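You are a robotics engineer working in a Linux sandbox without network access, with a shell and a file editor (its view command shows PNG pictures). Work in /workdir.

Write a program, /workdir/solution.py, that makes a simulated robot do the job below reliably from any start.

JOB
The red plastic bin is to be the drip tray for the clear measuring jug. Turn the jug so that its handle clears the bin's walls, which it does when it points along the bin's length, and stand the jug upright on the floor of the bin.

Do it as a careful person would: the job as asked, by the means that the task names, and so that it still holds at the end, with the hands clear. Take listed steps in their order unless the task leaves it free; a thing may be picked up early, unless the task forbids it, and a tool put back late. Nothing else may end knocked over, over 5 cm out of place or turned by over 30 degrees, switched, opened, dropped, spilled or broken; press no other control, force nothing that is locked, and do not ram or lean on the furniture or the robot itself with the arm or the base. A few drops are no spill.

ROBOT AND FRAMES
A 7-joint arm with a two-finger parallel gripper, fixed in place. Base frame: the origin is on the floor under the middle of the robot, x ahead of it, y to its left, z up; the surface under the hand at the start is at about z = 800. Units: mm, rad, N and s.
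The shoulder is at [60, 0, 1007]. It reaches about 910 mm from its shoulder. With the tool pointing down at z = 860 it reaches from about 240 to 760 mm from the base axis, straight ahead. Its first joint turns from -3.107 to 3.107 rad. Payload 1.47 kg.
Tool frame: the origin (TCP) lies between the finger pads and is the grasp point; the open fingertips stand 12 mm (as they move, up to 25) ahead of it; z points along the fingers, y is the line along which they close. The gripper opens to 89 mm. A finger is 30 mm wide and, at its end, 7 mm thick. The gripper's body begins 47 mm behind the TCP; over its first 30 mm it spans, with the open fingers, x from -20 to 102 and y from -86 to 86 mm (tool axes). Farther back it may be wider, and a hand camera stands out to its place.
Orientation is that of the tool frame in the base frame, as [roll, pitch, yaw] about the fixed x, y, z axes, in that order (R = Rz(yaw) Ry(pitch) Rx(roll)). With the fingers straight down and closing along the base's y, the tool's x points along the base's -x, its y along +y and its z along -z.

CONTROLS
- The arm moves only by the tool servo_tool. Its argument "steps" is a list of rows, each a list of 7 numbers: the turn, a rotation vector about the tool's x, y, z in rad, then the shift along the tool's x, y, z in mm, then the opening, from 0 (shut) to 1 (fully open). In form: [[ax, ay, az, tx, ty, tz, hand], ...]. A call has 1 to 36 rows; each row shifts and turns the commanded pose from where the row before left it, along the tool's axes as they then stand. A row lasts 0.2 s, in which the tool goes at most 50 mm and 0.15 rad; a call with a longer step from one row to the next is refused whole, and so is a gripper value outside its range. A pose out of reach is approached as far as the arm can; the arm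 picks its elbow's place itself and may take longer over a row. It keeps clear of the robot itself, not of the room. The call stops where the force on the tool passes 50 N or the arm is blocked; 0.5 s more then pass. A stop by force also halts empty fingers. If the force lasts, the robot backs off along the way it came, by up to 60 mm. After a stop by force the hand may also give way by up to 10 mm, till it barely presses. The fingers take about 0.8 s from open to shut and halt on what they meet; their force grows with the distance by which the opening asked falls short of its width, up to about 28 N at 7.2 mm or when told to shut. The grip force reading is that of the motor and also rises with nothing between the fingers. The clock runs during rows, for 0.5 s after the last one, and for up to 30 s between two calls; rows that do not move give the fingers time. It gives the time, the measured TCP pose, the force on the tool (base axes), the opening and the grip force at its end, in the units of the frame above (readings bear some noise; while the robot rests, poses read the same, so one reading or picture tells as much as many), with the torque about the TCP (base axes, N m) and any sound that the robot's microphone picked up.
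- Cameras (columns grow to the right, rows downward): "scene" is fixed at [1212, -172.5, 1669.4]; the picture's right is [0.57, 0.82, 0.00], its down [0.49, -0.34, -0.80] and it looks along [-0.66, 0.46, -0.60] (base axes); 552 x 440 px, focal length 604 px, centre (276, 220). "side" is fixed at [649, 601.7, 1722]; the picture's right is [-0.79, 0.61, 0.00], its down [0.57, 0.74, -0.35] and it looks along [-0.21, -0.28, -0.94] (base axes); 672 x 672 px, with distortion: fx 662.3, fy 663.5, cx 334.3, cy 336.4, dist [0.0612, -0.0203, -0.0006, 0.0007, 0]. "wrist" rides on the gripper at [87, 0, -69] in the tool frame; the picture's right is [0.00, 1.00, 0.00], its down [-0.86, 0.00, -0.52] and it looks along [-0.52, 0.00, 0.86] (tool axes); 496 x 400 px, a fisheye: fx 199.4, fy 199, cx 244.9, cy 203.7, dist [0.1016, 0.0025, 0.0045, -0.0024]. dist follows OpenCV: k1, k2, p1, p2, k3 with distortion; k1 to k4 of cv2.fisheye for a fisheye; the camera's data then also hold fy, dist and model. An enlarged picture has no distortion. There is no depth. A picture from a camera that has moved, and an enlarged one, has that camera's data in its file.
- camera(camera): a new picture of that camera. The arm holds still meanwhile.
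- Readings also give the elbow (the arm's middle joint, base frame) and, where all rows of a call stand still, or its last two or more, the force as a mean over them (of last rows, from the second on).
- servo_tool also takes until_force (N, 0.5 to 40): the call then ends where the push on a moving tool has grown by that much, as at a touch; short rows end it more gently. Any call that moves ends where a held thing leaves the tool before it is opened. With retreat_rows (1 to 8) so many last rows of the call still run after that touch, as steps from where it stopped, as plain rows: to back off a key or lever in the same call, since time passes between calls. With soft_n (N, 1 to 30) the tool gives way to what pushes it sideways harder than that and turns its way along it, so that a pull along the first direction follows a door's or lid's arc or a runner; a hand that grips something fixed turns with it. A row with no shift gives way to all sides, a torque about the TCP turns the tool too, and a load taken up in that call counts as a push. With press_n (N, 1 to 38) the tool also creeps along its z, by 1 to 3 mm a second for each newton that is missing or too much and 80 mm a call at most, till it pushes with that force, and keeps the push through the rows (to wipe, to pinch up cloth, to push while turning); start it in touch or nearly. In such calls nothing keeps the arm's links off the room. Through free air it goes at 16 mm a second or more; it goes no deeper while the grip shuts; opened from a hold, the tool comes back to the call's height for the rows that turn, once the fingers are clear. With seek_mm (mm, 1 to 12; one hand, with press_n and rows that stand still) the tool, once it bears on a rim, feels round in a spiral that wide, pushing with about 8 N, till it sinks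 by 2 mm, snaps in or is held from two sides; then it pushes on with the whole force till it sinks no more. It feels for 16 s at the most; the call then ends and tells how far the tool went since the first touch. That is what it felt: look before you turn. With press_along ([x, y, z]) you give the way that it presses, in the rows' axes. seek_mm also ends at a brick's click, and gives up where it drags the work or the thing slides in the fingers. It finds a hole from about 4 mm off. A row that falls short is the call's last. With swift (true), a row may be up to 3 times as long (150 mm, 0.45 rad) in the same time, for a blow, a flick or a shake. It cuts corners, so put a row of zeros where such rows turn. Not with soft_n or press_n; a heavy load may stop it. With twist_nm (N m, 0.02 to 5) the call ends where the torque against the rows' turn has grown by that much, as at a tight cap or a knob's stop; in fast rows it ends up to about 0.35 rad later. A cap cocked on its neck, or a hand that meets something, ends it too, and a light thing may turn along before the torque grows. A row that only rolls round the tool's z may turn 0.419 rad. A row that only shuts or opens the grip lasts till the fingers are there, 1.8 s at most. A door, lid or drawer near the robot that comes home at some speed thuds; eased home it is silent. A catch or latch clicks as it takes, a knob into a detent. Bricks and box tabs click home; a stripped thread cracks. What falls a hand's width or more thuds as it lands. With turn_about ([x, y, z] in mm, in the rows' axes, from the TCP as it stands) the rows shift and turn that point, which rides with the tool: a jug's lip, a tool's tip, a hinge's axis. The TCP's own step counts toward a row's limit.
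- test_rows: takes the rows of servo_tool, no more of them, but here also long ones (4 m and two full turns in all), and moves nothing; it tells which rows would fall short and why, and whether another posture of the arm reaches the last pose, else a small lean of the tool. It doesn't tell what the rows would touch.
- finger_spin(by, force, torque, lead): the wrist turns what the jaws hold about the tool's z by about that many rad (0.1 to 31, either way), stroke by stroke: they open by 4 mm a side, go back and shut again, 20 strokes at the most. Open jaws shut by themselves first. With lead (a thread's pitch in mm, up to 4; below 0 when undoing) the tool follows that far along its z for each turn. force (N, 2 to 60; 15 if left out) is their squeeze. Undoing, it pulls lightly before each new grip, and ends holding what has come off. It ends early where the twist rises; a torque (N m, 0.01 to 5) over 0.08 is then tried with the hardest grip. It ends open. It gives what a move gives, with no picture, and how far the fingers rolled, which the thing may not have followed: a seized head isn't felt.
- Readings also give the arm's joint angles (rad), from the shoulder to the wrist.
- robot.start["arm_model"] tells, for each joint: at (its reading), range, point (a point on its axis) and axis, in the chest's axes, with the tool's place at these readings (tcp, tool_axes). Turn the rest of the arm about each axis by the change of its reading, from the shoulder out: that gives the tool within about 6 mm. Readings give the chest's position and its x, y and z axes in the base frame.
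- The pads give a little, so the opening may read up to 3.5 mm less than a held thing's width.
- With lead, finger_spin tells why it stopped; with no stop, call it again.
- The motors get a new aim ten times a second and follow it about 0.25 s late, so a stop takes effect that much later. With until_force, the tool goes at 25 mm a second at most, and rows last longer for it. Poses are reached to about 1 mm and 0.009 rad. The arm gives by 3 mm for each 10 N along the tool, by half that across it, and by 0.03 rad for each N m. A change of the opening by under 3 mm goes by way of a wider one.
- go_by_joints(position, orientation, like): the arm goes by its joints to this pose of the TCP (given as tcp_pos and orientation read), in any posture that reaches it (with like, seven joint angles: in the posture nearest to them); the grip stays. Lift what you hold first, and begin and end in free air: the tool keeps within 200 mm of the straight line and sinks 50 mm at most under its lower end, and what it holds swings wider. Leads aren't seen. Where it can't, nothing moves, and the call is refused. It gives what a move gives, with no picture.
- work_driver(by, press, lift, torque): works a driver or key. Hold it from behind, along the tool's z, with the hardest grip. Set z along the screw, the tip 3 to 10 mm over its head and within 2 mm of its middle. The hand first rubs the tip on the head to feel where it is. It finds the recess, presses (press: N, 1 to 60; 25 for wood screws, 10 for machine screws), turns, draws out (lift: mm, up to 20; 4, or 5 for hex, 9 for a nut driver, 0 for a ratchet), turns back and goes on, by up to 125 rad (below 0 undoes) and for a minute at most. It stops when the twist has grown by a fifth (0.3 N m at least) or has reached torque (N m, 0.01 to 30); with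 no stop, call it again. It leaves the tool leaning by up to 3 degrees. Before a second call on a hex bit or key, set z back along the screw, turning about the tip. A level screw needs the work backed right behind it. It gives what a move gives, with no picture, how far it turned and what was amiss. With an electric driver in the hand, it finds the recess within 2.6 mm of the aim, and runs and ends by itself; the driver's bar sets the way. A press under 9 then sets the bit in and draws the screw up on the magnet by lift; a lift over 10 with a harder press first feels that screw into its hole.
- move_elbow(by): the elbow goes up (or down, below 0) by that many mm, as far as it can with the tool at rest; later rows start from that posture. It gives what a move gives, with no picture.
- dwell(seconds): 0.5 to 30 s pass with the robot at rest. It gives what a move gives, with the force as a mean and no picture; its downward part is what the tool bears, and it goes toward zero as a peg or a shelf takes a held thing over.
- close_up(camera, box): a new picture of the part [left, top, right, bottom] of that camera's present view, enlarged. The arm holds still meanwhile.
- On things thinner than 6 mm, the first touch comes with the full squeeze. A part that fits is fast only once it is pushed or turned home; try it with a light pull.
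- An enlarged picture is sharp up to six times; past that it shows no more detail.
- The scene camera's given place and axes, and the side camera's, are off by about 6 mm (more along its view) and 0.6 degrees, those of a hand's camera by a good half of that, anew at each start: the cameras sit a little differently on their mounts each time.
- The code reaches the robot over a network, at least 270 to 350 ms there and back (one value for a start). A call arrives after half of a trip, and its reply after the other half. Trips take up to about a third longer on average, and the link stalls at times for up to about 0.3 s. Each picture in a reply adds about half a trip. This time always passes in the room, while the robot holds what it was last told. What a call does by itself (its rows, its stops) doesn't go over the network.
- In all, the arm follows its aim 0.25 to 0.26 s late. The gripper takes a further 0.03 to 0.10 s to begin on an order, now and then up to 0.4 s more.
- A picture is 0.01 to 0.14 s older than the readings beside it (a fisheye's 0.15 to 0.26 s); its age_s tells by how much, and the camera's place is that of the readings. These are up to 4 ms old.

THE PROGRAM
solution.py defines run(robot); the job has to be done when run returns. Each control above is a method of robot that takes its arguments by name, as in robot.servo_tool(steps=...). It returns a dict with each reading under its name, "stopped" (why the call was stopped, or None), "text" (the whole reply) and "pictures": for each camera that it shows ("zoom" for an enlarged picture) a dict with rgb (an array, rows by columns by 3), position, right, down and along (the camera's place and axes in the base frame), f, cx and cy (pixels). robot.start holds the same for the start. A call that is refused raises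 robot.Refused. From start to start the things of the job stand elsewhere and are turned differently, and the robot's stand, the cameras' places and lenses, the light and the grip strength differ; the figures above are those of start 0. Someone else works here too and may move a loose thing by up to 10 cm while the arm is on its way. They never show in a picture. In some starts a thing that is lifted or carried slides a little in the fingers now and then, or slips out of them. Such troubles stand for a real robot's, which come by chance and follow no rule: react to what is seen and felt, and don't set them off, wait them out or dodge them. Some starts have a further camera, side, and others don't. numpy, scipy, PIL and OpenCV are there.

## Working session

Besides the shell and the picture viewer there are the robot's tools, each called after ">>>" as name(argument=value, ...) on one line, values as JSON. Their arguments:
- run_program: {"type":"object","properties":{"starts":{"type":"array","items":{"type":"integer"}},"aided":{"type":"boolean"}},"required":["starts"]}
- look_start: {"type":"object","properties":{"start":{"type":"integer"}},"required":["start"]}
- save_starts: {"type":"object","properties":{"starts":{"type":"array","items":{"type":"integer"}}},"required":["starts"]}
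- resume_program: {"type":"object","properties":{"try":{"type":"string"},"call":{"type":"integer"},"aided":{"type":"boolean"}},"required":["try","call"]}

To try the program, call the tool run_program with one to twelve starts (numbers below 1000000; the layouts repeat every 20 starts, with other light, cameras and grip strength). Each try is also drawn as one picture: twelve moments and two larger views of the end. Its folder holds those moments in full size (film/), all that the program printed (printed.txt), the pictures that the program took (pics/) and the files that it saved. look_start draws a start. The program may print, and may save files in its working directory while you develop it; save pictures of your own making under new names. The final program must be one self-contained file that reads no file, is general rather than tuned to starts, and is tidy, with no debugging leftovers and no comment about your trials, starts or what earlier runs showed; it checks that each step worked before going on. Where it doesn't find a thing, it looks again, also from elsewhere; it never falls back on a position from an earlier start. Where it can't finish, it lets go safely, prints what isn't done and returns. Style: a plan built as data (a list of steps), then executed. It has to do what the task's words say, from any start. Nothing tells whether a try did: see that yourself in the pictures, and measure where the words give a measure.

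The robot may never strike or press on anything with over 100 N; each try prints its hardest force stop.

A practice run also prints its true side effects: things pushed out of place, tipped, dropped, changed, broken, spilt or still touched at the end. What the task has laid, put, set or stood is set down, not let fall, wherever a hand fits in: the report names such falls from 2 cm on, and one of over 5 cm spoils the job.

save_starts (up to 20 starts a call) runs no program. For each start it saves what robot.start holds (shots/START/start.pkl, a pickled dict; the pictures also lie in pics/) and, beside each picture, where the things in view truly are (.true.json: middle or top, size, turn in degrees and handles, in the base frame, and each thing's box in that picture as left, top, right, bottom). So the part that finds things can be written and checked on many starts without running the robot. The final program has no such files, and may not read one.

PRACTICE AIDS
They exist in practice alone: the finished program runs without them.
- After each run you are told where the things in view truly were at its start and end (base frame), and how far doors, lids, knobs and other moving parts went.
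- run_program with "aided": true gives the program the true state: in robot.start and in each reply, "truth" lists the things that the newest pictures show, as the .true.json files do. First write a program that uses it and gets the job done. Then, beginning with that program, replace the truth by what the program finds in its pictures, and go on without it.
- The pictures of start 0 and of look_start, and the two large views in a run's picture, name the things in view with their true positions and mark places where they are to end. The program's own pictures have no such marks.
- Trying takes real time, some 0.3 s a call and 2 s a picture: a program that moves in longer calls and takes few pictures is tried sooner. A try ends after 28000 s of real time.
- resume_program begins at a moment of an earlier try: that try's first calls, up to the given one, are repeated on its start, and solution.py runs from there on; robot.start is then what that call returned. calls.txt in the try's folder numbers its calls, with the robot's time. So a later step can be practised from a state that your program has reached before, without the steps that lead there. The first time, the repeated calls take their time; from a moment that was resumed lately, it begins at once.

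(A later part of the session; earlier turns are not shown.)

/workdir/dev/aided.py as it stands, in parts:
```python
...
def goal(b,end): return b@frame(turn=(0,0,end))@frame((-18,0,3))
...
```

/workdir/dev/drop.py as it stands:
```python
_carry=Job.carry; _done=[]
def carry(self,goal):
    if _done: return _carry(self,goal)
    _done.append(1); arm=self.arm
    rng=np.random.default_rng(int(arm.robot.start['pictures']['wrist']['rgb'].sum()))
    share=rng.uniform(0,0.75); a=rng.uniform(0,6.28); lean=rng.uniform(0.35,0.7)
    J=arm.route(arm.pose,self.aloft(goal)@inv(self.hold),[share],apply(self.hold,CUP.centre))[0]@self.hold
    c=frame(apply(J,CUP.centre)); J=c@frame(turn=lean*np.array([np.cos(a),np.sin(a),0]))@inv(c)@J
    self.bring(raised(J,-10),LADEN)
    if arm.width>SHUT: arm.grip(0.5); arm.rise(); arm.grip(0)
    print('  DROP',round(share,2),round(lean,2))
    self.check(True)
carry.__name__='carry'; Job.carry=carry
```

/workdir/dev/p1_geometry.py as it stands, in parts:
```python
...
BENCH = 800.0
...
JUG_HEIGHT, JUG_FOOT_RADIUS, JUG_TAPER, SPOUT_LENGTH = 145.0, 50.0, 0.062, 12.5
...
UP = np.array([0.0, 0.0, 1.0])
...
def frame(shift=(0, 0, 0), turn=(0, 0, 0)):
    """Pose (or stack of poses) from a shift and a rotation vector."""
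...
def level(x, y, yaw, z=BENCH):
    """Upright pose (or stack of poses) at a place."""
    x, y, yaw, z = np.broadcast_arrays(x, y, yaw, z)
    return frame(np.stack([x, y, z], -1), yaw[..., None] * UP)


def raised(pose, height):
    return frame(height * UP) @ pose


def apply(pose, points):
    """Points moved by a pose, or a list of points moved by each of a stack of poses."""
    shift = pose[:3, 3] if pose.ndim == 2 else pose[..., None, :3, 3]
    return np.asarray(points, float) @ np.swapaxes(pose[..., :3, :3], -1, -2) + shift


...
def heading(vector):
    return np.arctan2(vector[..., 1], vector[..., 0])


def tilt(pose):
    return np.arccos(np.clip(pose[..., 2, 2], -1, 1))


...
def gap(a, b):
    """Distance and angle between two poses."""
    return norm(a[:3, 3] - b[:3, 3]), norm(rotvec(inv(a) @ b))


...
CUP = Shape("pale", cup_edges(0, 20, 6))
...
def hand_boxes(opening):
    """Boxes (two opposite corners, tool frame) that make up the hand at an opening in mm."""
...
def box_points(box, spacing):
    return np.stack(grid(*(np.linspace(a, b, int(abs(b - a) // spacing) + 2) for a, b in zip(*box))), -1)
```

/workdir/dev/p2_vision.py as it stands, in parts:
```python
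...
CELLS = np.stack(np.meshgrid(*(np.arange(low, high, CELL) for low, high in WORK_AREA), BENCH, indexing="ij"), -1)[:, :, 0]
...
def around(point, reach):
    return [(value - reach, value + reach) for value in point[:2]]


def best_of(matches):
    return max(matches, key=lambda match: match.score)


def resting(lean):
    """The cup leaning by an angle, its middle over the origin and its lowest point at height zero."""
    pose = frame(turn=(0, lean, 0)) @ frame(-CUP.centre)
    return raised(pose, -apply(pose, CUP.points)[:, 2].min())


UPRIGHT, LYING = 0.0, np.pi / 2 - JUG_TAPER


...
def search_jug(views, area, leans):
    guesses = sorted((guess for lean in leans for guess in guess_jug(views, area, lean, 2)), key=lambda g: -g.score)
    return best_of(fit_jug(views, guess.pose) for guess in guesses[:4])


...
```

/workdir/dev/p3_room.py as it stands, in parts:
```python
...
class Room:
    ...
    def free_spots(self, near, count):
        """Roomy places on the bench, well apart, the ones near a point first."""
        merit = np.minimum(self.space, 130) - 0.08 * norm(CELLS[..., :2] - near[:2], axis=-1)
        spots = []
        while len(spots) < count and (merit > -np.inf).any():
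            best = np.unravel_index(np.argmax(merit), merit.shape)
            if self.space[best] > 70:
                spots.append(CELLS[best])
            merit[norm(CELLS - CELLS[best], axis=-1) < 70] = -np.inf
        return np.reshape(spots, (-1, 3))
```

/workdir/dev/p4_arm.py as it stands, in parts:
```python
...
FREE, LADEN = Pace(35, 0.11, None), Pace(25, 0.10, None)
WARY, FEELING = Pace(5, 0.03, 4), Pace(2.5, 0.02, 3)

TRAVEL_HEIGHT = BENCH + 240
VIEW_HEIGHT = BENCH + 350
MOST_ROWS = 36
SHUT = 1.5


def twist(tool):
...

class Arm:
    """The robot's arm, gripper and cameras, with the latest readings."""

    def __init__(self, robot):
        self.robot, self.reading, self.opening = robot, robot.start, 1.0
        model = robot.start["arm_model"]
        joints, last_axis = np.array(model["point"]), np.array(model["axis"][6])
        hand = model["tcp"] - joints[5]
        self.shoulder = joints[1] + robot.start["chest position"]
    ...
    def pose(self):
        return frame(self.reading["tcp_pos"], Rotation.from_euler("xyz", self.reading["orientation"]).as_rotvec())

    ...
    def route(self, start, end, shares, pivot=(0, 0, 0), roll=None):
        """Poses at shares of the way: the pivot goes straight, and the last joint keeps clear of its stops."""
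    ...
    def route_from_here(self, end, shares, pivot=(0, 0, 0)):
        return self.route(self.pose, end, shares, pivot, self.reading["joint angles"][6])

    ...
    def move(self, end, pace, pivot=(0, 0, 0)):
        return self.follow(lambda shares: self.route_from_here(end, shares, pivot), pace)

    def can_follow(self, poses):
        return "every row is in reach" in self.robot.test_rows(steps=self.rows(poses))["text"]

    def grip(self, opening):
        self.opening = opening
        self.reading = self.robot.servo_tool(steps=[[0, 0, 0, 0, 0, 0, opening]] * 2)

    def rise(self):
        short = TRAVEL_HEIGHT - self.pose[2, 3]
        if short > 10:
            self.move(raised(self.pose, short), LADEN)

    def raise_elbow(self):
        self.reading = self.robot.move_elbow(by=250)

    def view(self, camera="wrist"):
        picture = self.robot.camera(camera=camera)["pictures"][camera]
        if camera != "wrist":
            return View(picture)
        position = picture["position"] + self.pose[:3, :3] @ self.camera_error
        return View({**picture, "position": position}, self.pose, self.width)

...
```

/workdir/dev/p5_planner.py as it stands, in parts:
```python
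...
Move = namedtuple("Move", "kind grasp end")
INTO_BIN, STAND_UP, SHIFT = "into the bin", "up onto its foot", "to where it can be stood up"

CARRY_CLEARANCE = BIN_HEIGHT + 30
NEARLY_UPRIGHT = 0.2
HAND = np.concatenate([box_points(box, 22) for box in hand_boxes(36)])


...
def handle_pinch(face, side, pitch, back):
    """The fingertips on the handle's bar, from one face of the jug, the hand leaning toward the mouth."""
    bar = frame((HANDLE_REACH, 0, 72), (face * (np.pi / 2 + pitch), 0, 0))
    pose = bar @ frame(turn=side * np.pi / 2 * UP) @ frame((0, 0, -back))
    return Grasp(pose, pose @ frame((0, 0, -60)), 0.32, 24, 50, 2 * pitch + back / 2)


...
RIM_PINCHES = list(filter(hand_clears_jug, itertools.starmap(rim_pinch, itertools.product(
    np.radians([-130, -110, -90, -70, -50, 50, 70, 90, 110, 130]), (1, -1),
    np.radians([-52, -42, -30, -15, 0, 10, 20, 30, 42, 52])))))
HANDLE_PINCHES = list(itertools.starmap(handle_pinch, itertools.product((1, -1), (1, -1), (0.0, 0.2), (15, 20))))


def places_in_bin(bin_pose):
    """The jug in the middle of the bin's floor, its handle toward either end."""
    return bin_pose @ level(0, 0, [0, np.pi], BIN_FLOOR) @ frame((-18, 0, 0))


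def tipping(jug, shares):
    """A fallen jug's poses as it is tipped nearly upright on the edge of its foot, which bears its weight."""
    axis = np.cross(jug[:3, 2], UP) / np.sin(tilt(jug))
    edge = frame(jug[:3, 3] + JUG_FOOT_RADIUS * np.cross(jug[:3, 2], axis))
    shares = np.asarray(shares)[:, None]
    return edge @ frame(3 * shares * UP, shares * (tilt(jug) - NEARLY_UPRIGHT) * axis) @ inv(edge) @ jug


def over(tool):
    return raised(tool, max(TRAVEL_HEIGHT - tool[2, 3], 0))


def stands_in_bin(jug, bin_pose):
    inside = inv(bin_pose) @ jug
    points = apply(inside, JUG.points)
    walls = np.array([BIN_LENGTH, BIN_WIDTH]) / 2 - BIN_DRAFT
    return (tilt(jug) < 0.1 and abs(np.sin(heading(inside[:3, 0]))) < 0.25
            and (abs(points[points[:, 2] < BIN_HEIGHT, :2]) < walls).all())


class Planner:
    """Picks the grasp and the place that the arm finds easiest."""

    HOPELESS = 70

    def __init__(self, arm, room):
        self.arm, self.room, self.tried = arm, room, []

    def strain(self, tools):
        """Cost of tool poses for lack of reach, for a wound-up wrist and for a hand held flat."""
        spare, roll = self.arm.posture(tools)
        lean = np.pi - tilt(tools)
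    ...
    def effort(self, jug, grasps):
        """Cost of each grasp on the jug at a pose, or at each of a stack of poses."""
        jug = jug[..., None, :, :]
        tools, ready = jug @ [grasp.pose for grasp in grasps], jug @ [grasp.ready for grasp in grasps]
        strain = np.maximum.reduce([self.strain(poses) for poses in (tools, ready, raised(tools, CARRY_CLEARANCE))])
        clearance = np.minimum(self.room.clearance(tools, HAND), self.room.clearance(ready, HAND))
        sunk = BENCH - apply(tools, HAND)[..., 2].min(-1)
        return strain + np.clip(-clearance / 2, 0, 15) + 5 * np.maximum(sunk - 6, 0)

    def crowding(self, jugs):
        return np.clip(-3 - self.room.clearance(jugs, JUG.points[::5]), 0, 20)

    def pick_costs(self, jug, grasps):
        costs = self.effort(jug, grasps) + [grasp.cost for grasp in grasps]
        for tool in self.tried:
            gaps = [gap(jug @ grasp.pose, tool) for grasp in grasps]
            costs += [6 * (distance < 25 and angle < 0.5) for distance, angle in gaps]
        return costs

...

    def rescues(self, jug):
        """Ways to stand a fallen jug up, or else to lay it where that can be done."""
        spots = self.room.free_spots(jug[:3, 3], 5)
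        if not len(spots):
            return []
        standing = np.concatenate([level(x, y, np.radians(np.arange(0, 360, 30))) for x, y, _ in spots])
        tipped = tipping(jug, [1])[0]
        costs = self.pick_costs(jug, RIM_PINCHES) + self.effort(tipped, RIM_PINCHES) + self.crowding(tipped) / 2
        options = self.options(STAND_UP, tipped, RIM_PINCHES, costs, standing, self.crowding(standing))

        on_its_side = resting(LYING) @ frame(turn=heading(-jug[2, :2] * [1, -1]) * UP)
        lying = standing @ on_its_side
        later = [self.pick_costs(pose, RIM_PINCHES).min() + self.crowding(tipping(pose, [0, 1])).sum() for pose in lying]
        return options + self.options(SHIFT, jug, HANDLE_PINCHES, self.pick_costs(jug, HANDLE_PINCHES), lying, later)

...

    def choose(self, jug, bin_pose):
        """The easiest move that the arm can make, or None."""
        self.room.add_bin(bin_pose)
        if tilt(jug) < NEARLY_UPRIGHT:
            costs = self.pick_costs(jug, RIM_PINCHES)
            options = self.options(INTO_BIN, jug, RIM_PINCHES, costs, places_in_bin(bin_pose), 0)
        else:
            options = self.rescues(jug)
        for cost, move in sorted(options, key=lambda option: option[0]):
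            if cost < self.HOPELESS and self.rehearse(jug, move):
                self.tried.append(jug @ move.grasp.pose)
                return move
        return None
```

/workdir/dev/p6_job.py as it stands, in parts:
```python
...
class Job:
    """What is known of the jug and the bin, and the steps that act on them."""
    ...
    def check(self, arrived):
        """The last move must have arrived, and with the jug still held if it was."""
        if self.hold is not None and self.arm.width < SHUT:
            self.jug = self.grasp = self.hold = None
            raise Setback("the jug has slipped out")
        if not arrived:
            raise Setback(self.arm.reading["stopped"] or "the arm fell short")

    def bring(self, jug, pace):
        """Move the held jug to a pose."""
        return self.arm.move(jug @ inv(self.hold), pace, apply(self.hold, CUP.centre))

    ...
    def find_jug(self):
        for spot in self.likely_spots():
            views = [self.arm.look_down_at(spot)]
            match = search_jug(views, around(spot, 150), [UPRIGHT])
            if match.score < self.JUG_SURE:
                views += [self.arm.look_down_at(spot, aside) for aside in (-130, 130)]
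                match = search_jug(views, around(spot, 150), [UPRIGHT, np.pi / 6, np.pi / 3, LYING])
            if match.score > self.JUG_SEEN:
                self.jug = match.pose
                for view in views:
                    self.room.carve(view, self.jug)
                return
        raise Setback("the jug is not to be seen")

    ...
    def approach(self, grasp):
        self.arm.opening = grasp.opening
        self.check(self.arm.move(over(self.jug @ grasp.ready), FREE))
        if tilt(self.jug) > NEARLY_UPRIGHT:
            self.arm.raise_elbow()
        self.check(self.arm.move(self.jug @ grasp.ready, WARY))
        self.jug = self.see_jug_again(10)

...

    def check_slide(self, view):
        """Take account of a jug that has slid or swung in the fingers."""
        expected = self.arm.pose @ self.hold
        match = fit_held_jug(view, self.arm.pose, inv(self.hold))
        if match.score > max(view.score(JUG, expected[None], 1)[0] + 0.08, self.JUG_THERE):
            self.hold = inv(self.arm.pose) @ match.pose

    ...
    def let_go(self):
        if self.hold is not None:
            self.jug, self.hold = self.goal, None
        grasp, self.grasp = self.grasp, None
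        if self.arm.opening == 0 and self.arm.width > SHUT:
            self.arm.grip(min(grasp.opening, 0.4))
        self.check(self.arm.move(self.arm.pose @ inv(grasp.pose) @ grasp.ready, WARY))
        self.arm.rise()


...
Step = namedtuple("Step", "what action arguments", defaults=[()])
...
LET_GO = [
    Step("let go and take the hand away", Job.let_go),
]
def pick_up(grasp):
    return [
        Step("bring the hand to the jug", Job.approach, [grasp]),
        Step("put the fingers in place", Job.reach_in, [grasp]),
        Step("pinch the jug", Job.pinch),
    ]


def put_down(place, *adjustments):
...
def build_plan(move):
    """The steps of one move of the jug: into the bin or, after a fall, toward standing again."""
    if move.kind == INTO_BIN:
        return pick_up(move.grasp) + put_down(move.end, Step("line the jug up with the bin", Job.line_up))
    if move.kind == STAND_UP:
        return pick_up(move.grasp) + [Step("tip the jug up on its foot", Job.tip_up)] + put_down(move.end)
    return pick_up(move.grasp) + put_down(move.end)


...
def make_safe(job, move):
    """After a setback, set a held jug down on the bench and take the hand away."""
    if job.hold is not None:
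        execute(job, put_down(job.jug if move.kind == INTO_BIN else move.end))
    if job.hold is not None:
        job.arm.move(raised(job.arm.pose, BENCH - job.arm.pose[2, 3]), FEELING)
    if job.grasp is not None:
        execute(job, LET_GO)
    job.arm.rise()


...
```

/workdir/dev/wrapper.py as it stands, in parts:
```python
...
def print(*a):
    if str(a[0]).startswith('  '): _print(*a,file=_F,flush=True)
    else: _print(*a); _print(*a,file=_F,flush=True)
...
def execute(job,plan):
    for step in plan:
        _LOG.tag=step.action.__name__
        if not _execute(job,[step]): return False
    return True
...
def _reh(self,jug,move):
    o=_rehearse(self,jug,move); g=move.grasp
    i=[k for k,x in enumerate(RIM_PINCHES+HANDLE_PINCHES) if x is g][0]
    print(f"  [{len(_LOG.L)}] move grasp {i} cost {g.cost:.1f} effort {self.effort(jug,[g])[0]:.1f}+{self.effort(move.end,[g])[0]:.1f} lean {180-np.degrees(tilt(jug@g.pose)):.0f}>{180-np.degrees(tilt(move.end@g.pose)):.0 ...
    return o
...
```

View /workdir/runs/010_start2/film.png

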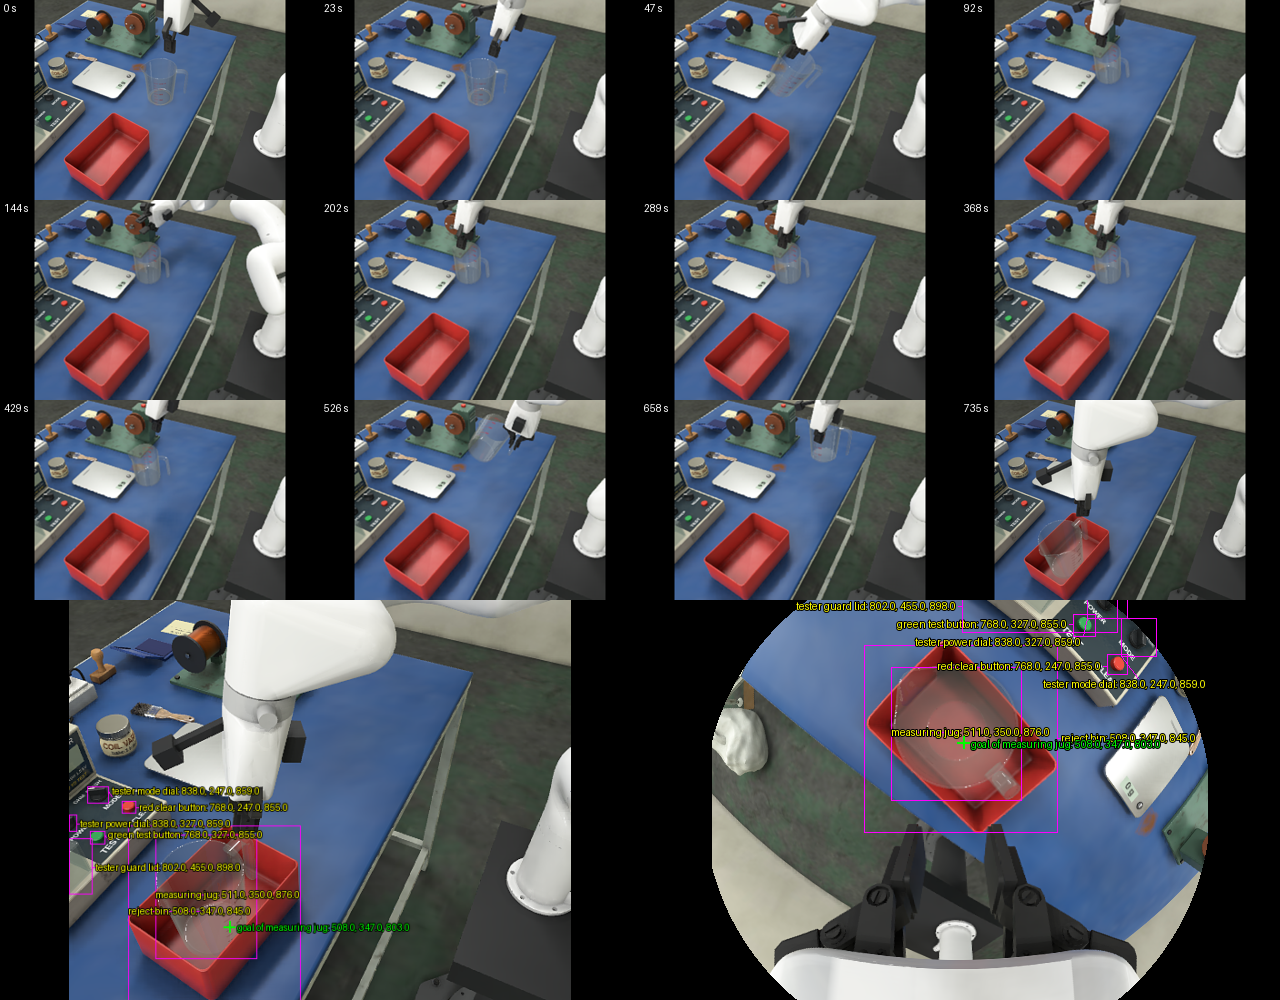

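```bash
cd /workdir; python3 - <<'E'
def sub(p,*pairs):
    s=open(p).read()
    for a,b in pairs:
        assert a in s,(p,a); s=s.replace(a,b)
    open(p,'w').write(s)
def between(p,a,b):
    s=open(p).read(); i=s.index(a); return s[i:s.index(b,i)]
p='/workdir/dev/p4_arm.py'
sub(p,("TRAVEL_HEIGHT = BENCH + 240\n","TRAVEL_HEIGHT = BENCH + 215\n"),
("SHUT = 1.5\n","SHUT = 1.5\nHAND = np.concatenate([box_points(box, 22) for box in hand_boxes(36)])\n"),
("class Arm:",'''def over(tool):
    """A tool pose, raised till the whole hand is above all that stands on the bench."""
    return raised(tool, max(TRAVEL_HEIGHT - apply(tool, HAND)[:, 2].min(), 0))


class Arm:'''),
(between(p,"    def rise(self)","    def view("),'''    def rise(self):
        if gap(self.pose, over(self.pose))[0] > 10:
            self.move(over(self.pose), LADEN)

    def keep_elbow_up(self):
        if self.reading["elbow"][2] < self.shoulder[2] + 150:
            self.reading = self.robot.move_elbow(by=150)

'''))
p='/workdir/dev/p5_planner.py'
sub(p,(between(p,"def over(tool)","def stands_in_bin"),""),
("HAND = np.concatenate([box_points(box, 22) for box in hand_boxes(36)])\n",""),
('INTO_BIN, STAND_UP, SHIFT = "into the bin", "up onto its foot", "to where it can be stood up"',
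 'INTO_BIN, STAND_UP, SLIDE, LIFT_OUT = "into the bin", "up onto its foot", "along the bench", "out to a free spot"'),
("0.32, 24, 50, 2 * pitch + back / 2)","0.32, 24, 50, 8 + 2 * pitch)"),
(between(p,"HANDLE_PINCHES = ","def places_in_bin"),'''LIFTING_PINCHES, SLIDING_PINCHES = (
    [handle_pinch(*choice, back) for choice in itertools.product((1, -1), (1, -1), (0.0, 0.2))] for back in (15, 23))


'''),
("np.clip(-clearance / 2, 0, 15) + 5 * np.maximum(sunk - 6, 0)","np.clip((5 - clearance) / 2, 0, 35) + 5 * np.maximum(sunk - 3, 0)"),
("HOPELESS = 70","HOPELESS = 100"),
("6 * (distance < 25 and angle < 0.5)","8 * (distance < 25 and angle < 0.5)"),
(between(p,"    def rescues(","    def choose("),'''    def carrying(self, start, end, grasp, count):
        """The tool's poses while it takes the jug from one pose to another."""
        pivot = apply(inv(grasp.pose), CUP.centre)
        return self.arm.route(start @ grasp.pose, end @ grasp.pose, np.linspace(0, 1, count), pivot)

    def stand_ups(self, jug, places):
        tipped = tipping(jug, [1])[0]
        costs = self.pick_costs(jug, RIM_PINCHES) + self.effort(tipped, RIM_PINCHES) + self.crowding(tipped) / 2
        return self.options(STAND_UP, tipped, RIM_PINCHES, costs, places, self.crowding(places))

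    def shifts(self, jug, places):
        """Moves by the handle that leave a fallen jug lying where it is easier to stand up."""
        ends = places @ resting(LYING) @ frame(turn=heading(jug[2, :2] * [-1, 1]) * UP)
        later = np.array([self.pick_costs(end, RIM_PINCHES[::3]).min() + self.crowding(tipping(end, [0, 1])).sum()
                          for end in ends])
        costs = self.pick_costs(jug, LIFTING_PINCHES)
        options = self.options(LIFT_OUT, jug, LIFTING_PINCHES, costs, ends, later + 4)
        if abs(tilt(jug) - LYING) < 0.08 and apply(jug, CUP.points)[:, 2].min() < BENCH + 8:
            costs = self.pick_costs(jug, SLIDING_PINCHES)
            grasp = SLIDING_PINCHES[np.argmin(costs)]
            bumps = [self.crowding(self.carrying(jug, end, grasp, 9) @ inv(grasp.pose)).sum() / 5 for end in ends]
            options += self.options(SLIDE, jug, SLIDING_PINCHES, costs, ends, later + bumps)
        return options

    def rehearse(self, jug, move):
        """Whether the arm can make the whole move."""
        grasp, height = move.grasp, 0 if move.kind == SLIDE else CARRY_CLEARANCE + move.grasp.sag
        approach = self.arm.route_from_here(over(jug @ grasp.ready), np.linspace(0, 1, 11))
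        pick = tipping(jug, np.linspace(0, 1, 6)) if move.kind == STAND_UP else jug[None]
        carry = self.carrying(raised(pick[-1], height), raised(move.end, height), grasp, 13)
        leave = [move.end @ grasp.pose, move.end @ grasp.ready]
        return self.arm.can_follow(np.array([*approach, jug @ grasp.ready, *(pick @ grasp.pose), *carry, *leave]))

'''),
('''            options = self.rescues(jug)
''','''            x, y = self.room.free_spots(jug[:3, 3], 5)[:, :2].T[..., None]
            places = level(x, y, np.radians(np.arange(0, 360, 30))).reshape(-1, 4, 4)
            options = self.stand_ups(jug, places) + self.shifts(jug, places)
'''))
p='/workdir/dev/p3_room.py'
sub(p,(between(p,"        spots = []","\n\n\n"),'''        spots = []
        for _ in range(count):
            best = np.unravel_index(np.argmax(merit), merit.shape)
            if not spots or self.space[best] > 70:
                spots.append(CELLS[best])
            merit[norm(CELLS - CELLS[best], axis=-1) < 70] = -np.inf
        return np.array(spots)'''))
p='/workdir/dev/p6_job.py'
sub(p,('''        if tilt(self.jug) > NEARLY_UPRIGHT:
            self.arm.raise_elbow()
''','''        self.arm.keep_elbow_up()
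'''),
('''    def check_slide(''','''    def slide(self, goal):
        jug = raised(self.arm.pose @ self.hold, 4)
        self.check(self.bring(jug, WARY))
        self.check(self.bring(raised(goal, jug[2, 3] - goal[2, 3]), WARY))

    def follow_slip('''),("check_slide","follow_slip"),
("self.jug, self.hold = self.goal, None","self.jug, self.hold = self.arm.pose @ self.hold, None"),
('''    return pick_up(move.grasp) + put_down(move.end)
''','''    if move.kind == SLIDE:
        return pick_up(move.grasp) + [Step("slide the jug", Job.slide, [move.end])] + LET_GO
    return pick_up(move.grasp) + put_down(move.end)
'''),
('''    if job.hold is not None:
        execute(job, put_down(job.jug if move.kind == INTO_BIN else move.end))
    if job.hold is not None:
        job.arm.move(raised(job.arm.pose, BENCH - job.arm.pose[2, 3]), FEELING)
''','''    if job.hold is not None and move.kind != SLIDE:
        execute(job, put_down(job.jug if move.kind == INTO_BIN else move.end))
    if job.hold is not None:
        job.arm.move(raised(job.arm.pose, BENCH - job.arm.pose[2, 3]), FEELING)
'''),
('''                match = search_jug(views, around(spot, 150), [UPRIGHT, np.pi / 6, np.pi / 3, LYING])
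''','''                match = search_jug(views, around(spot, 150), [UPRIGHT, LYING])
            if match.score < self.JUG_SURE:
                match = best_of([match, search_jug(views, around(spot, 150), LEANING)])
'''))
sub('/workdir/dev/p2_vision.py',("UPRIGHT, LYING = 0.0, np.pi / 2 - JUG_TAPER","UPRIGHT, LYING = 0.0, np.pi / 2 - JUG_TAPER\nLEANING = np.radians([25, 45, 65, 110])"))
sub('/workdir/dev/wrapper.py',("RIM_PINCHES+HANDLE_PINCHES","RIM_PINCHES+LIFTING_PINCHES+SLIDING_PINCHES"),("['text'][:260]","['text'][:60]"))
sub('/workdir/dev/drop.py',("    _done.append(1);","    self.goal=goal; _done.append(1);"),("lean=rng.uniform(0.35,0.7)","lean=rng.uniform(0.55,0.85)"),("arm.grip(0.5); arm.rise(); arm.grip(0)","arm.grip(0.5); arm.move(arm.pose@frame((0,0,-60)),LADEN); arm.rise(); arm.grip(0)"))
E
dev/build.sh dev/drop.py
cat > dev/res.py <<'E'
"""compact truth-based result of aided dev runs"""
import sys,glob,pickle,numpy as np
for d in sorted(glob.glob(f'/workdir/runs/{sys.argv[1]}_*')):
    print('==',d[14:]); 
    for l in open(d+'/debug.txt'):
        if l.startswith('  ') and not any(k in l for k in ('3v','DROP')) and not ('move grasp' in l and 'True' in l): continue
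        print(l.rstrip()[:135])
E
```

```text
1083 solution.py
```

>>> run_program(starts=[2,4,5,7,8,10], aided=true)

```text
start 2: the program crashed; ended at 99 s after 25 calls; force stops 0; side effects: jug tipped; picture: runs/011_start2/film.png
truly, at the start (base frame, mm): measuring jug middle [486.0, 11.0, 872.0], turned -157.0 degrees; reject bin top [508.0, 347.0, 803.0], turned -7.0 degrees; reject bin middle [508.0, 347.0, 845.0], turned -7.0 degrees; bench scale tare button middle [664.0, -20.0, 819.0], slid to -0.0 (shut 0.0, open 2.0)
truly, at the end (base frame, mm): measuring jug middle [489.0, -109.0, 848.0], turned -171.0 degrees; reject bin top [508.0, 347.0, 803.0], turned -7.0 degrees; bench scale tare button middle [664.0, -20.0, 819.0], slid to -0.0 (shut 0.0, open 2.0); bench scale middle [750.0, 35.0, 809.0], turned -90.0 degrees; reject bin middle [508.0, 347.0, 845.0], turned -7.0 degrees; coil former middle [750.0, -235.0, 930.0], turned to 0.0 degrees (shut 0.0, open 360.0); red clear button middle [768.0, 247.0, 855.0], slid to -0.0 (shut 0.0, open 4.0)
truly, parts that move: bench scale tare button slides from 0 (shut) to 2 (open) mm: -0 at the start, -0 to -0 on the way, -0 at the end; coil former turns from 0 (shut) to 360 (open) degrees: 0 at the start, 0 to 0 on the way, 0 at the end; counter reset button slides from 0 (shut) to 4 (open) mm: -0 at the start, -0 to -0 on the way, -0 at the end; red clear button slides from 0 (shut) to 4 (open) mm: -0 at the start, -0 to -0 on the way, -0 at the end; winder crank turns from 0 (shut) to 360 (open) degrees: 0 at the start, 0 to 0 on the way, 0 at the end; tester mode dial turns from -35 (shut) to 35 (open) degrees: -35 at the start, -35 to -35 on the way, -35 at the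 end; green test button slides from 0 (shut) to 4 (open) mm: -0 at the start, -0 to -0 on the way, -0 at the end
Moving the jug into the bin.
Could not lift the jug: the jug has slipped out.
Traceback (most recent call last):
  File "solution.py", line 1068, in run
    _run(r)
    ~~~~^^^
  File "solution.py", line 1005, in run
    move = job.planner.choose(job.jug, job.bin) if moves_left else None
           ~~~~~~~~~~~~~~~~~~^^^^^^^^^^^^^^^^^^
  File "solution.py", line 754, in choose
    places = level(x, y, np.radians(np.arange(0, 360, 30))).reshape(-1, 4, 4)
             ~~~~~^^^^^^^^^^^^^^^^^^^^^^^^^^^^^^^^^^^^^^^^^
  File "solution.py", line 44, in level
    return frame(np.stack([x, y, z], -1), yaw[..., None] * UP)
  File "solution.py", line 35, in frame
    pose[..., :3, :3] = Rotation.from_rotvec(turn.copy()).as_matrix()
                        ~~~~~~~~~~~~~~~~~~~~^^^^^^^^^^^^^
  File "scipy/spatial/transform/_rotation.pyx", line 1280, in scipy.spatial.transform._rotation.Rotation.from_rotvec
ValueError: Expected `rot_vec` to have shape (3,) or (N, 3), got (5, 12, 3)

start 4: the program ran to its end; ended at 343 s after 68 calls; force stops 0; side effects: jug tipped; jug on the floor; picture: runs/011_start4/film.png
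truly, at the start (base frame, mm): measuring jug middle [453.0, 102.0, 872.0], turned -59.0 degrees; reject bin top [508.0, 545.0, 803.0], turned -153.0 degrees; reject bin middle [508.0, 545.0, 845.0], turned -153.0 degrees; green test button middle [768.0, 327.0, 855.0], slid to -0.0 (shut 0.0, open 4.0)
truly, at the end (base frame, mm): measuring jug middle [282.0, 206.0, 72.0], turned -107.0 degrees; reject bin top [508.0, 546.0, 803.0], turned -153.0 degrees; reject bin middle [508.0, 546.0, 845.0], turned -153.0 degrees
truly, parts that move: green test button slides from 0 (shut) to 4 (open) mm: -0 at the start, -0 to -0 on the way, -0 at the end; bench scale tare button slides from 0 (shut) to 2 (open) mm: -0 at the start, -0 to -0 on the way, -0 at the end; red clear button slides from 0 (shut) to 4 (open) mm: -0 at the start, -0 to -0 on the way, -0 at the end; tester mode dial turns from -35 (shut) to 35 (open) degrees: -35 at the start, -35 to -35 on the way, -35 at the end; tester power dial turns from -35 (shut) to 35 (open) degrees: -35 at the start, -35 to -35 on the way, -35 at the end; tester guard lid turns from 0 (shut) to 92 (open) degrees: -0 at the start, -0 to -0 on the way, -0 at the end; coil former turns from 0 (shut) to 360 (open) degrees: 0 at the start, 0 to 0 on the way, 0 at the end; counter reset button slides from 0 (shut) to 4 (open) mm: -0 at the start, -0 to -0 on the way, -0 at the end
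Moving the jug into the bin.
Could not bring the hand to the jug: the jug is not seen where it was.
Moving the jug into the bin.
Could not carry and turn the jug: the jug has slipped out.
Could not find the jug: the jug is not to be seen.
Not done: the jug was not seen standing in the bin with its handle along the bin's length.

start 5: the program crashed; ended at 111 s after 30 calls; force stops 0; side effects: jug tipped; jug was dropped, not set down; measuring jug was let fall 12 cm into its place; picture: runs/011_start5/film.png
truly, at the start (base frame, mm): measuring jug middle [455.0, -98.0, 872.0], turned 148.0 degrees; reject bin top [580.0, 312.0, 803.0], turned 154.0 degrees; reject bin middle [580.0, 312.0, 845.0], turned 154.0 degrees; bench scale tare button middle [664.0, -20.0, 819.0], slid to -0.0 (shut 0.0, open 2.0)
truly, at the end (base frame, mm): measuring jug middle [514.0, 133.0, 848.0], turned 156.0 degrees; reject bin top [583.0, 318.0, 803.0], turned 156.0 degrees; reject bin middle [583.0, 318.0, 845.0], turned 156.0 degrees; red clear button middle [768.0, 247.0, 855.0], slid to -0.0 (shut 0.0, open 4.0); bench scale tare button middle [664.0, -20.0, 819.0], slid to -0.0 (shut 0.0, open 2.0); green test button middle [768.0, 327.0, 855.0], slid to -0.0 (shut 0.0, open 4.0)
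truly, parts that move: bench scale tare button slides from 0 (shut) to 2 (open) mm: -0 at the start, -0 to -0 on the way, -0 at the end; coil former turns from 0 (shut) to 360 (open) degrees: 0 at the start, 0 to 0 on the way, 0 at the end; counter reset button slides from 0 (shut) to 4 (open) mm: -0 at the start, -0 to -0 on the way, -0 at the end; red clear button slides from 0 (shut) to 4 (open) mm: -0 at the start, -0 to -0 on the way, -0 at the end; green test button slides from 0 (shut) to 4 (open) mm: -0 at the start, -0 to -0 on the way, -0 at the end
Moving the jug into the bin.
Could not carry and turn the jug: the jug has slipped out.
Traceback (most recent call last):
  File "solution.py", line 1068, in run
    _run(r)
    ~~~~^^^
  File "solution.py", line 1005, in run
    move = job.planner.choose(job.jug, job.bin) if moves_left else None
           ~~~~~~~~~~~~~~~~~~^^^^^^^^^^^^^^^^^^
  File "solution.py", line 754, in choose
    places = level(x, y, np.radians(np.arange(0, 360, 30))).reshape(-1, 4, 4)
             ~~~~~^^^^^^^^^^^^^^^^^^^^^^^^^^^^^^^^^^^^^^^^^
  File "solution.py", line 44, in level
    return frame(np.stack([x, y, z], -1), yaw[..., None] * UP)
  File "solution.py", line 35, in frame
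    pose[..., :3, :3] = Rotation.from_rotvec(turn.copy()).as_matrix()
                        ~~~~~~~~~~~~~~~~~~~~^^^^^^^^^^^^^
  File "scipy/spatial/transform/_rotation.pyx", line 1280, in scipy.spatial.transform._rotation.Rotation.from_rotvec
ValueError: Expected `rot_vec` to have shape (3,) or (N, 3), got (5, 12, 3)

start 7: the program crashed; ended at 114 s after 30 calls; force stops 0; side effects: jug tipped; measuring jug was let fall 4 cm into its place; picture: runs/011_start7/film.png
truly, at the start (base frame, mm): measuring jug middle [404.0, 88.0, 872.0], turned -105.0 degrees; reject bin top [426.0, 344.0, 803.0], turned -16.0 degrees; reject bin middle [426.0, 344.0, 845.0], turned -16.0 degrees; bench scale tare button middle [614.0, -70.0, 819.0], slid to -0.0 (shut 0.0, open 2.0); red clear button middle [718.0, 197.0, 855.0], slid to -0.0 (shut 0.0, open 4.0); bench scale middle [700.0, -15.0, 809.0], turned -90.0 degrees; green test button middle [718.0, 277.0, 855.0], slid to -0.0 (shut 0.0, open 4.0); tester mode dial middle [788.0, 197.0, 859.0], turned to -35.0 degrees (shut -35.0, open 35.0); tester power dial middle [788.0, 277.0, 859.0], turned to -35.0 degrees (shut -35.0, open 35.0)
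truly, at the end (base frame, mm): measuring jug middle [430.0, 55.0, 848.0], turned -62.0 degrees; reject bin top [426.0, 344.0, 803.0], turned -16.0 degrees; reject bin middle [426.0, 344.0, 845.0], turned -16.0 degrees; bench scale tare button middle [614.0, -70.0, 819.0], slid to -0.0 (shut 0.0, open 2.0)
truly, parts that move: bench scale tare button slides from 0 (shut) to 2 (open) mm: -0 at the start, -0 to -0 on the way, -0 at the end; red clear button slides from 0 (shut) to 4 (open) mm: -0 at the start, -0 to -0 on the way, -0 at the end; green test button slides from 0 (shut) to 4 (open) mm: -0 at the start, -0 to -0 on the way, -0 at the end; tester mode dial turns from -35 (shut) to 35 (open) degrees: -35 at the start, -35 to -35 on the way, -35 at the end; tester power dial turns from -35 (shut) to 35 (open) degrees: -35 at the start, -35 to -35 on the way, -35 at the end; tester guard lid turns from 0 (shut) to 92 (open) degrees: -0 at the start, -0 to -0 on the way, -0 at the end; coil former turns from 0 (shut) to 360 (open) degrees: 0 at the start, 0 to 0 on the way, 0 at the end
Moving the jug into the bin.
Could not carry and turn the jug: the jug has slipped out.
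Traceback (most recent call last):
  File "solution.py", line 1068, in run
    _run(r)
    ~~~~^^^
  File "solution.py", line 1005, in run
    move = job.planner.choose(job.jug, job.bin) if moves_left else None
           ~~~~~~~~~~~~~~~~~~^^^^^^^^^^^^^^^^^^
  File "solution.py", line 754, in choose
    places = level(x, y, np.radians(np.arange(0, 360, 30))).reshape(-1, 4, 4)
             ~~~~~^^^^^^^^^^^^^^^^^^^^^^^^^^^^^^^^^^^^^^^^^
  File "solution.py", line 44, in level
    return frame(np.stack([x, y, z], -1), yaw[..., None] * UP)
  File "solution.py", line 35, in frame
    pose[..., :3, :3] = Rotation.from_rotvec(turn.copy()).as_matrix()
                        ~~~~~~~~~~~~~~~~~~~~^^^^^^^^^^^^^
  File "scipy/spatial/transform/_rotation.pyx", line 1280, in scipy.spatial.transform._rotation.Rotation.from_rotvec
ValueError: Expected `rot_vec` to have shape (3,) or (N, 3), got (5, 12, 3)

start 8: the program crashed; ended at 128 s after 38 calls; force stops 0; side effects: jug tipped; jug was dropped, not set down; measuring jug was let fall 6 cm into its place; picture: runs/011_start8/film.png
truly, at the start (base frame, mm): measuring jug middle [481.0, 128.0, 872.0], turned 161.0 degrees; reject bin top [610.0, 362.0, 803.0], turned 167.0 degrees; reject bin middle [610.0, 362.0, 845.0], turned 167.0 degrees
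truly, at the end (base frame, mm): measuring jug middle [541.0, 151.0, 848.0], turned 131.0 degrees; reject bin top [611.0, 363.0, 803.0], turned 167.0 degrees; reject bin middle [611.0, 363.0, 845.0], turned 167.0 degrees; red clear button middle [768.0, 197.0, 855.0], slid to -0.0 (shut 0.0, open 4.0); green test button middle [768.0, 277.0, 855.0], slid to -0.0 (shut 0.0, open 4.0); tester guard lid middle [802.0, 405.0, 898.0], turned to -0.0 degrees (shut 0.0, open 92.0); bench scale tare button middle [664.0, -70.0, 819.0], slid to -0.0 (shut 0.0, open 2.0)
truly, parts that move: bench scale tare button slides from 0 (shut) to 2 (open) mm: -0 at the start, -0 to -0 on the way, -0 at the end; red clear button slides from 0 (shut) to 4 (open) mm: -0 at the start, -0 to -0 on the way, -0 at the end; green test button slides from 0 (shut) to 4 (open) mm: -0 at the start, -0 to -0 on the way, -0 at the end; tester mode dial turns from -35 (shut) to 35 (open) degrees: -35 at the start, -35 to -35 on the way, -35 at the end; tester power dial turns from -35 (shut) to 35 (open) degrees: -35 at the start, -35 to -35 on the way, -35 at the end; tester guard lid turns from 0 (shut) to 92 (open) degrees: -0 at the start, -0 to -0 on the way, -0 at the end; coil former turns from 0 (shut) to 360 (open) degrees: 0 at the start, 0 to 0 on the way, 0 at the end
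Moving the jug into the bin.
Could not bring the hand to the jug: the jug is not seen where it was.
Moving the jug into the bin.
Could not carry and turn the jug: the jug has slipped out.
Traceback (most recent call last):
  File "solution.py", line 1068, in run
    _run(r)
    ~~~~^^^
  File "solution.py", line 1005, in run
    move = job.planner.choose(job.jug, job.bin) if moves_left else None
           ~~~~~~~~~~~~~~~~~~^^^^^^^^^^^^^^^^^^
  File "solution.py", line 754, in choose
    places = level(x, y, np.radians(np.arange(0, 360, 30))).reshape(-1, 4, 4)
             ~~~~~^^^^^^^^^^^^^^^^^^^^^^^^^^^^^^^^^^^^^^^^^
  File "solution.py", line 44, in level
    return frame(np.stack([x, y, z], -1), yaw[..., None] * UP)
  File "solution.py", line 35, in frame
    pose[..., :3, :3] = Rotation.from_rotvec(turn.copy()).as_matrix()
                        ~~~~~~~~~~~~~~~~~~~~^^^^^^^^^^^^^
  File "scipy/spatial/transform/_rotation.pyx", line 1280, in scipy.spatial.transform._rotation.Rotation.from_rotvec
ValueError: Expected `rot_vec` to have shape (3,) or (N, 3), got (5, 12, 3)

start 10: the program ran to its end; ended at 160 s after 53 calls; force stops 0; side effects: none; picture: runs/011_start10/film.png
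truly, at the start (base frame, mm): measuring jug middle [508.0, 94.0, 872.0], turned 171.0 degrees; reject bin top [433.0, 311.0, 803.0], turned -17.0 degrees; bench scale tare button middle [664.0, -120.0, 819.0], slid to -0.0 (shut 0.0, open 2.0); bench scale middle [750.0, -65.0, 809.0], turned -90.0 degrees; red clear button middle [768.0, 147.0, 855.0], slid to -0.0 (shut 0.0, open 4.0); coil former middle [750.0, -335.0, 930.0], turned to 0.0 degrees (shut 0.0, open 360.0); tester mode dial middle [838.0, 147.0, 859.0], turned to -35.0 degrees (shut -35.0, open 35.0); green test button middle [768.0, 227.0, 855.0], slid to -0.0 (shut 0.0, open 4.0); counter reset button middle [750.0, -420.0, 980.0], slid to -0.0 (shut 0.0, open 4.0); reject bin middle [433.0, 311.0, 845.0], turned -17.0 degrees
truly, at the end (base frame, mm): measuring jug middle [432.0, 315.0, 876.0], turned -110.0 degrees; reject bin top [433.0, 311.0, 803.0], turned -17.0 degrees; reject bin middle [433.0, 311.0, 845.0], turned -17.0 degrees
truly, parts that move: bench scale tare button slides from 0 (shut) to 2 (open) mm: -0 at the start, -0 to -0 on the way, -0 at the end; red clear button slides from 0 (shut) to 4 (open) mm: -0 at the start, -0 to -0 on the way, -0 at the end; coil former turns from 0 (shut) to 360 (open) degrees: 0 at the start, 0 to 0 on the way, 0 at the end; tester mode dial turns from -35 (shut) to 35 (open) degrees: -35 at the start, -35 to -35 on the way, -35 at the end; green test button slides from 0 (shut) to 4 (open) mm: -0 at the start, -0 to -0 on the way, -0 at the end; counter reset button slides from 0 (shut) to 4 (open) mm: -0 at the start, -0 to -0 on the way, -0 at the end; tester power dial turns from -35 (shut) to 35 (open) degrees: -35 at the start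, -35 to -35 on the way, -35 at the end; tester guard lid turns from 0 (shut) to 92 (open) degrees: -0 at the start, -0 to -0 on the way, -0 at the end
Moving the jug into the bin.
Could not carry and turn the jug: the jug has slipped out.
Moving the jug into the bin.
Done: the jug stands in the bin, its handle along the bin's length.
```

```bash
cd /workdir; ls; ls dev; wc -l dev/p*.py; cat dev/build.sh
```

```text
dev
pics
runs
shots
solution.py
start0
aided.py
build.sh
data.py
drop.py
geo.py
lib.py
out.sh
p1_geometry.py
p2_vision.py
p3_room.py
p4_arm.py
p5_planner.py
p6_job.py
pics.py
res.py
show.py
wrapper.py
  179 dev/p1_geometry.py
  240 dev/p2_vision.py
   62 dev/p3_room.py
  127 dev/p4_arm.py
  154 dev/p5_planner.py
  250 dev/p6_job.py
    6 dev/pics.py
 1018 total
#!/bin/sh
# build.sh [final | prelude-file]
cd /workdir
cat dev/p[0-9]_*.py > solution.py
if [ "$1" != final ]; then cat dev/wrapper.py $1 >> solution.py; fi
python3 -m py_compile solution.py && rm -rf __pycache__ && wc -l solution.py
```

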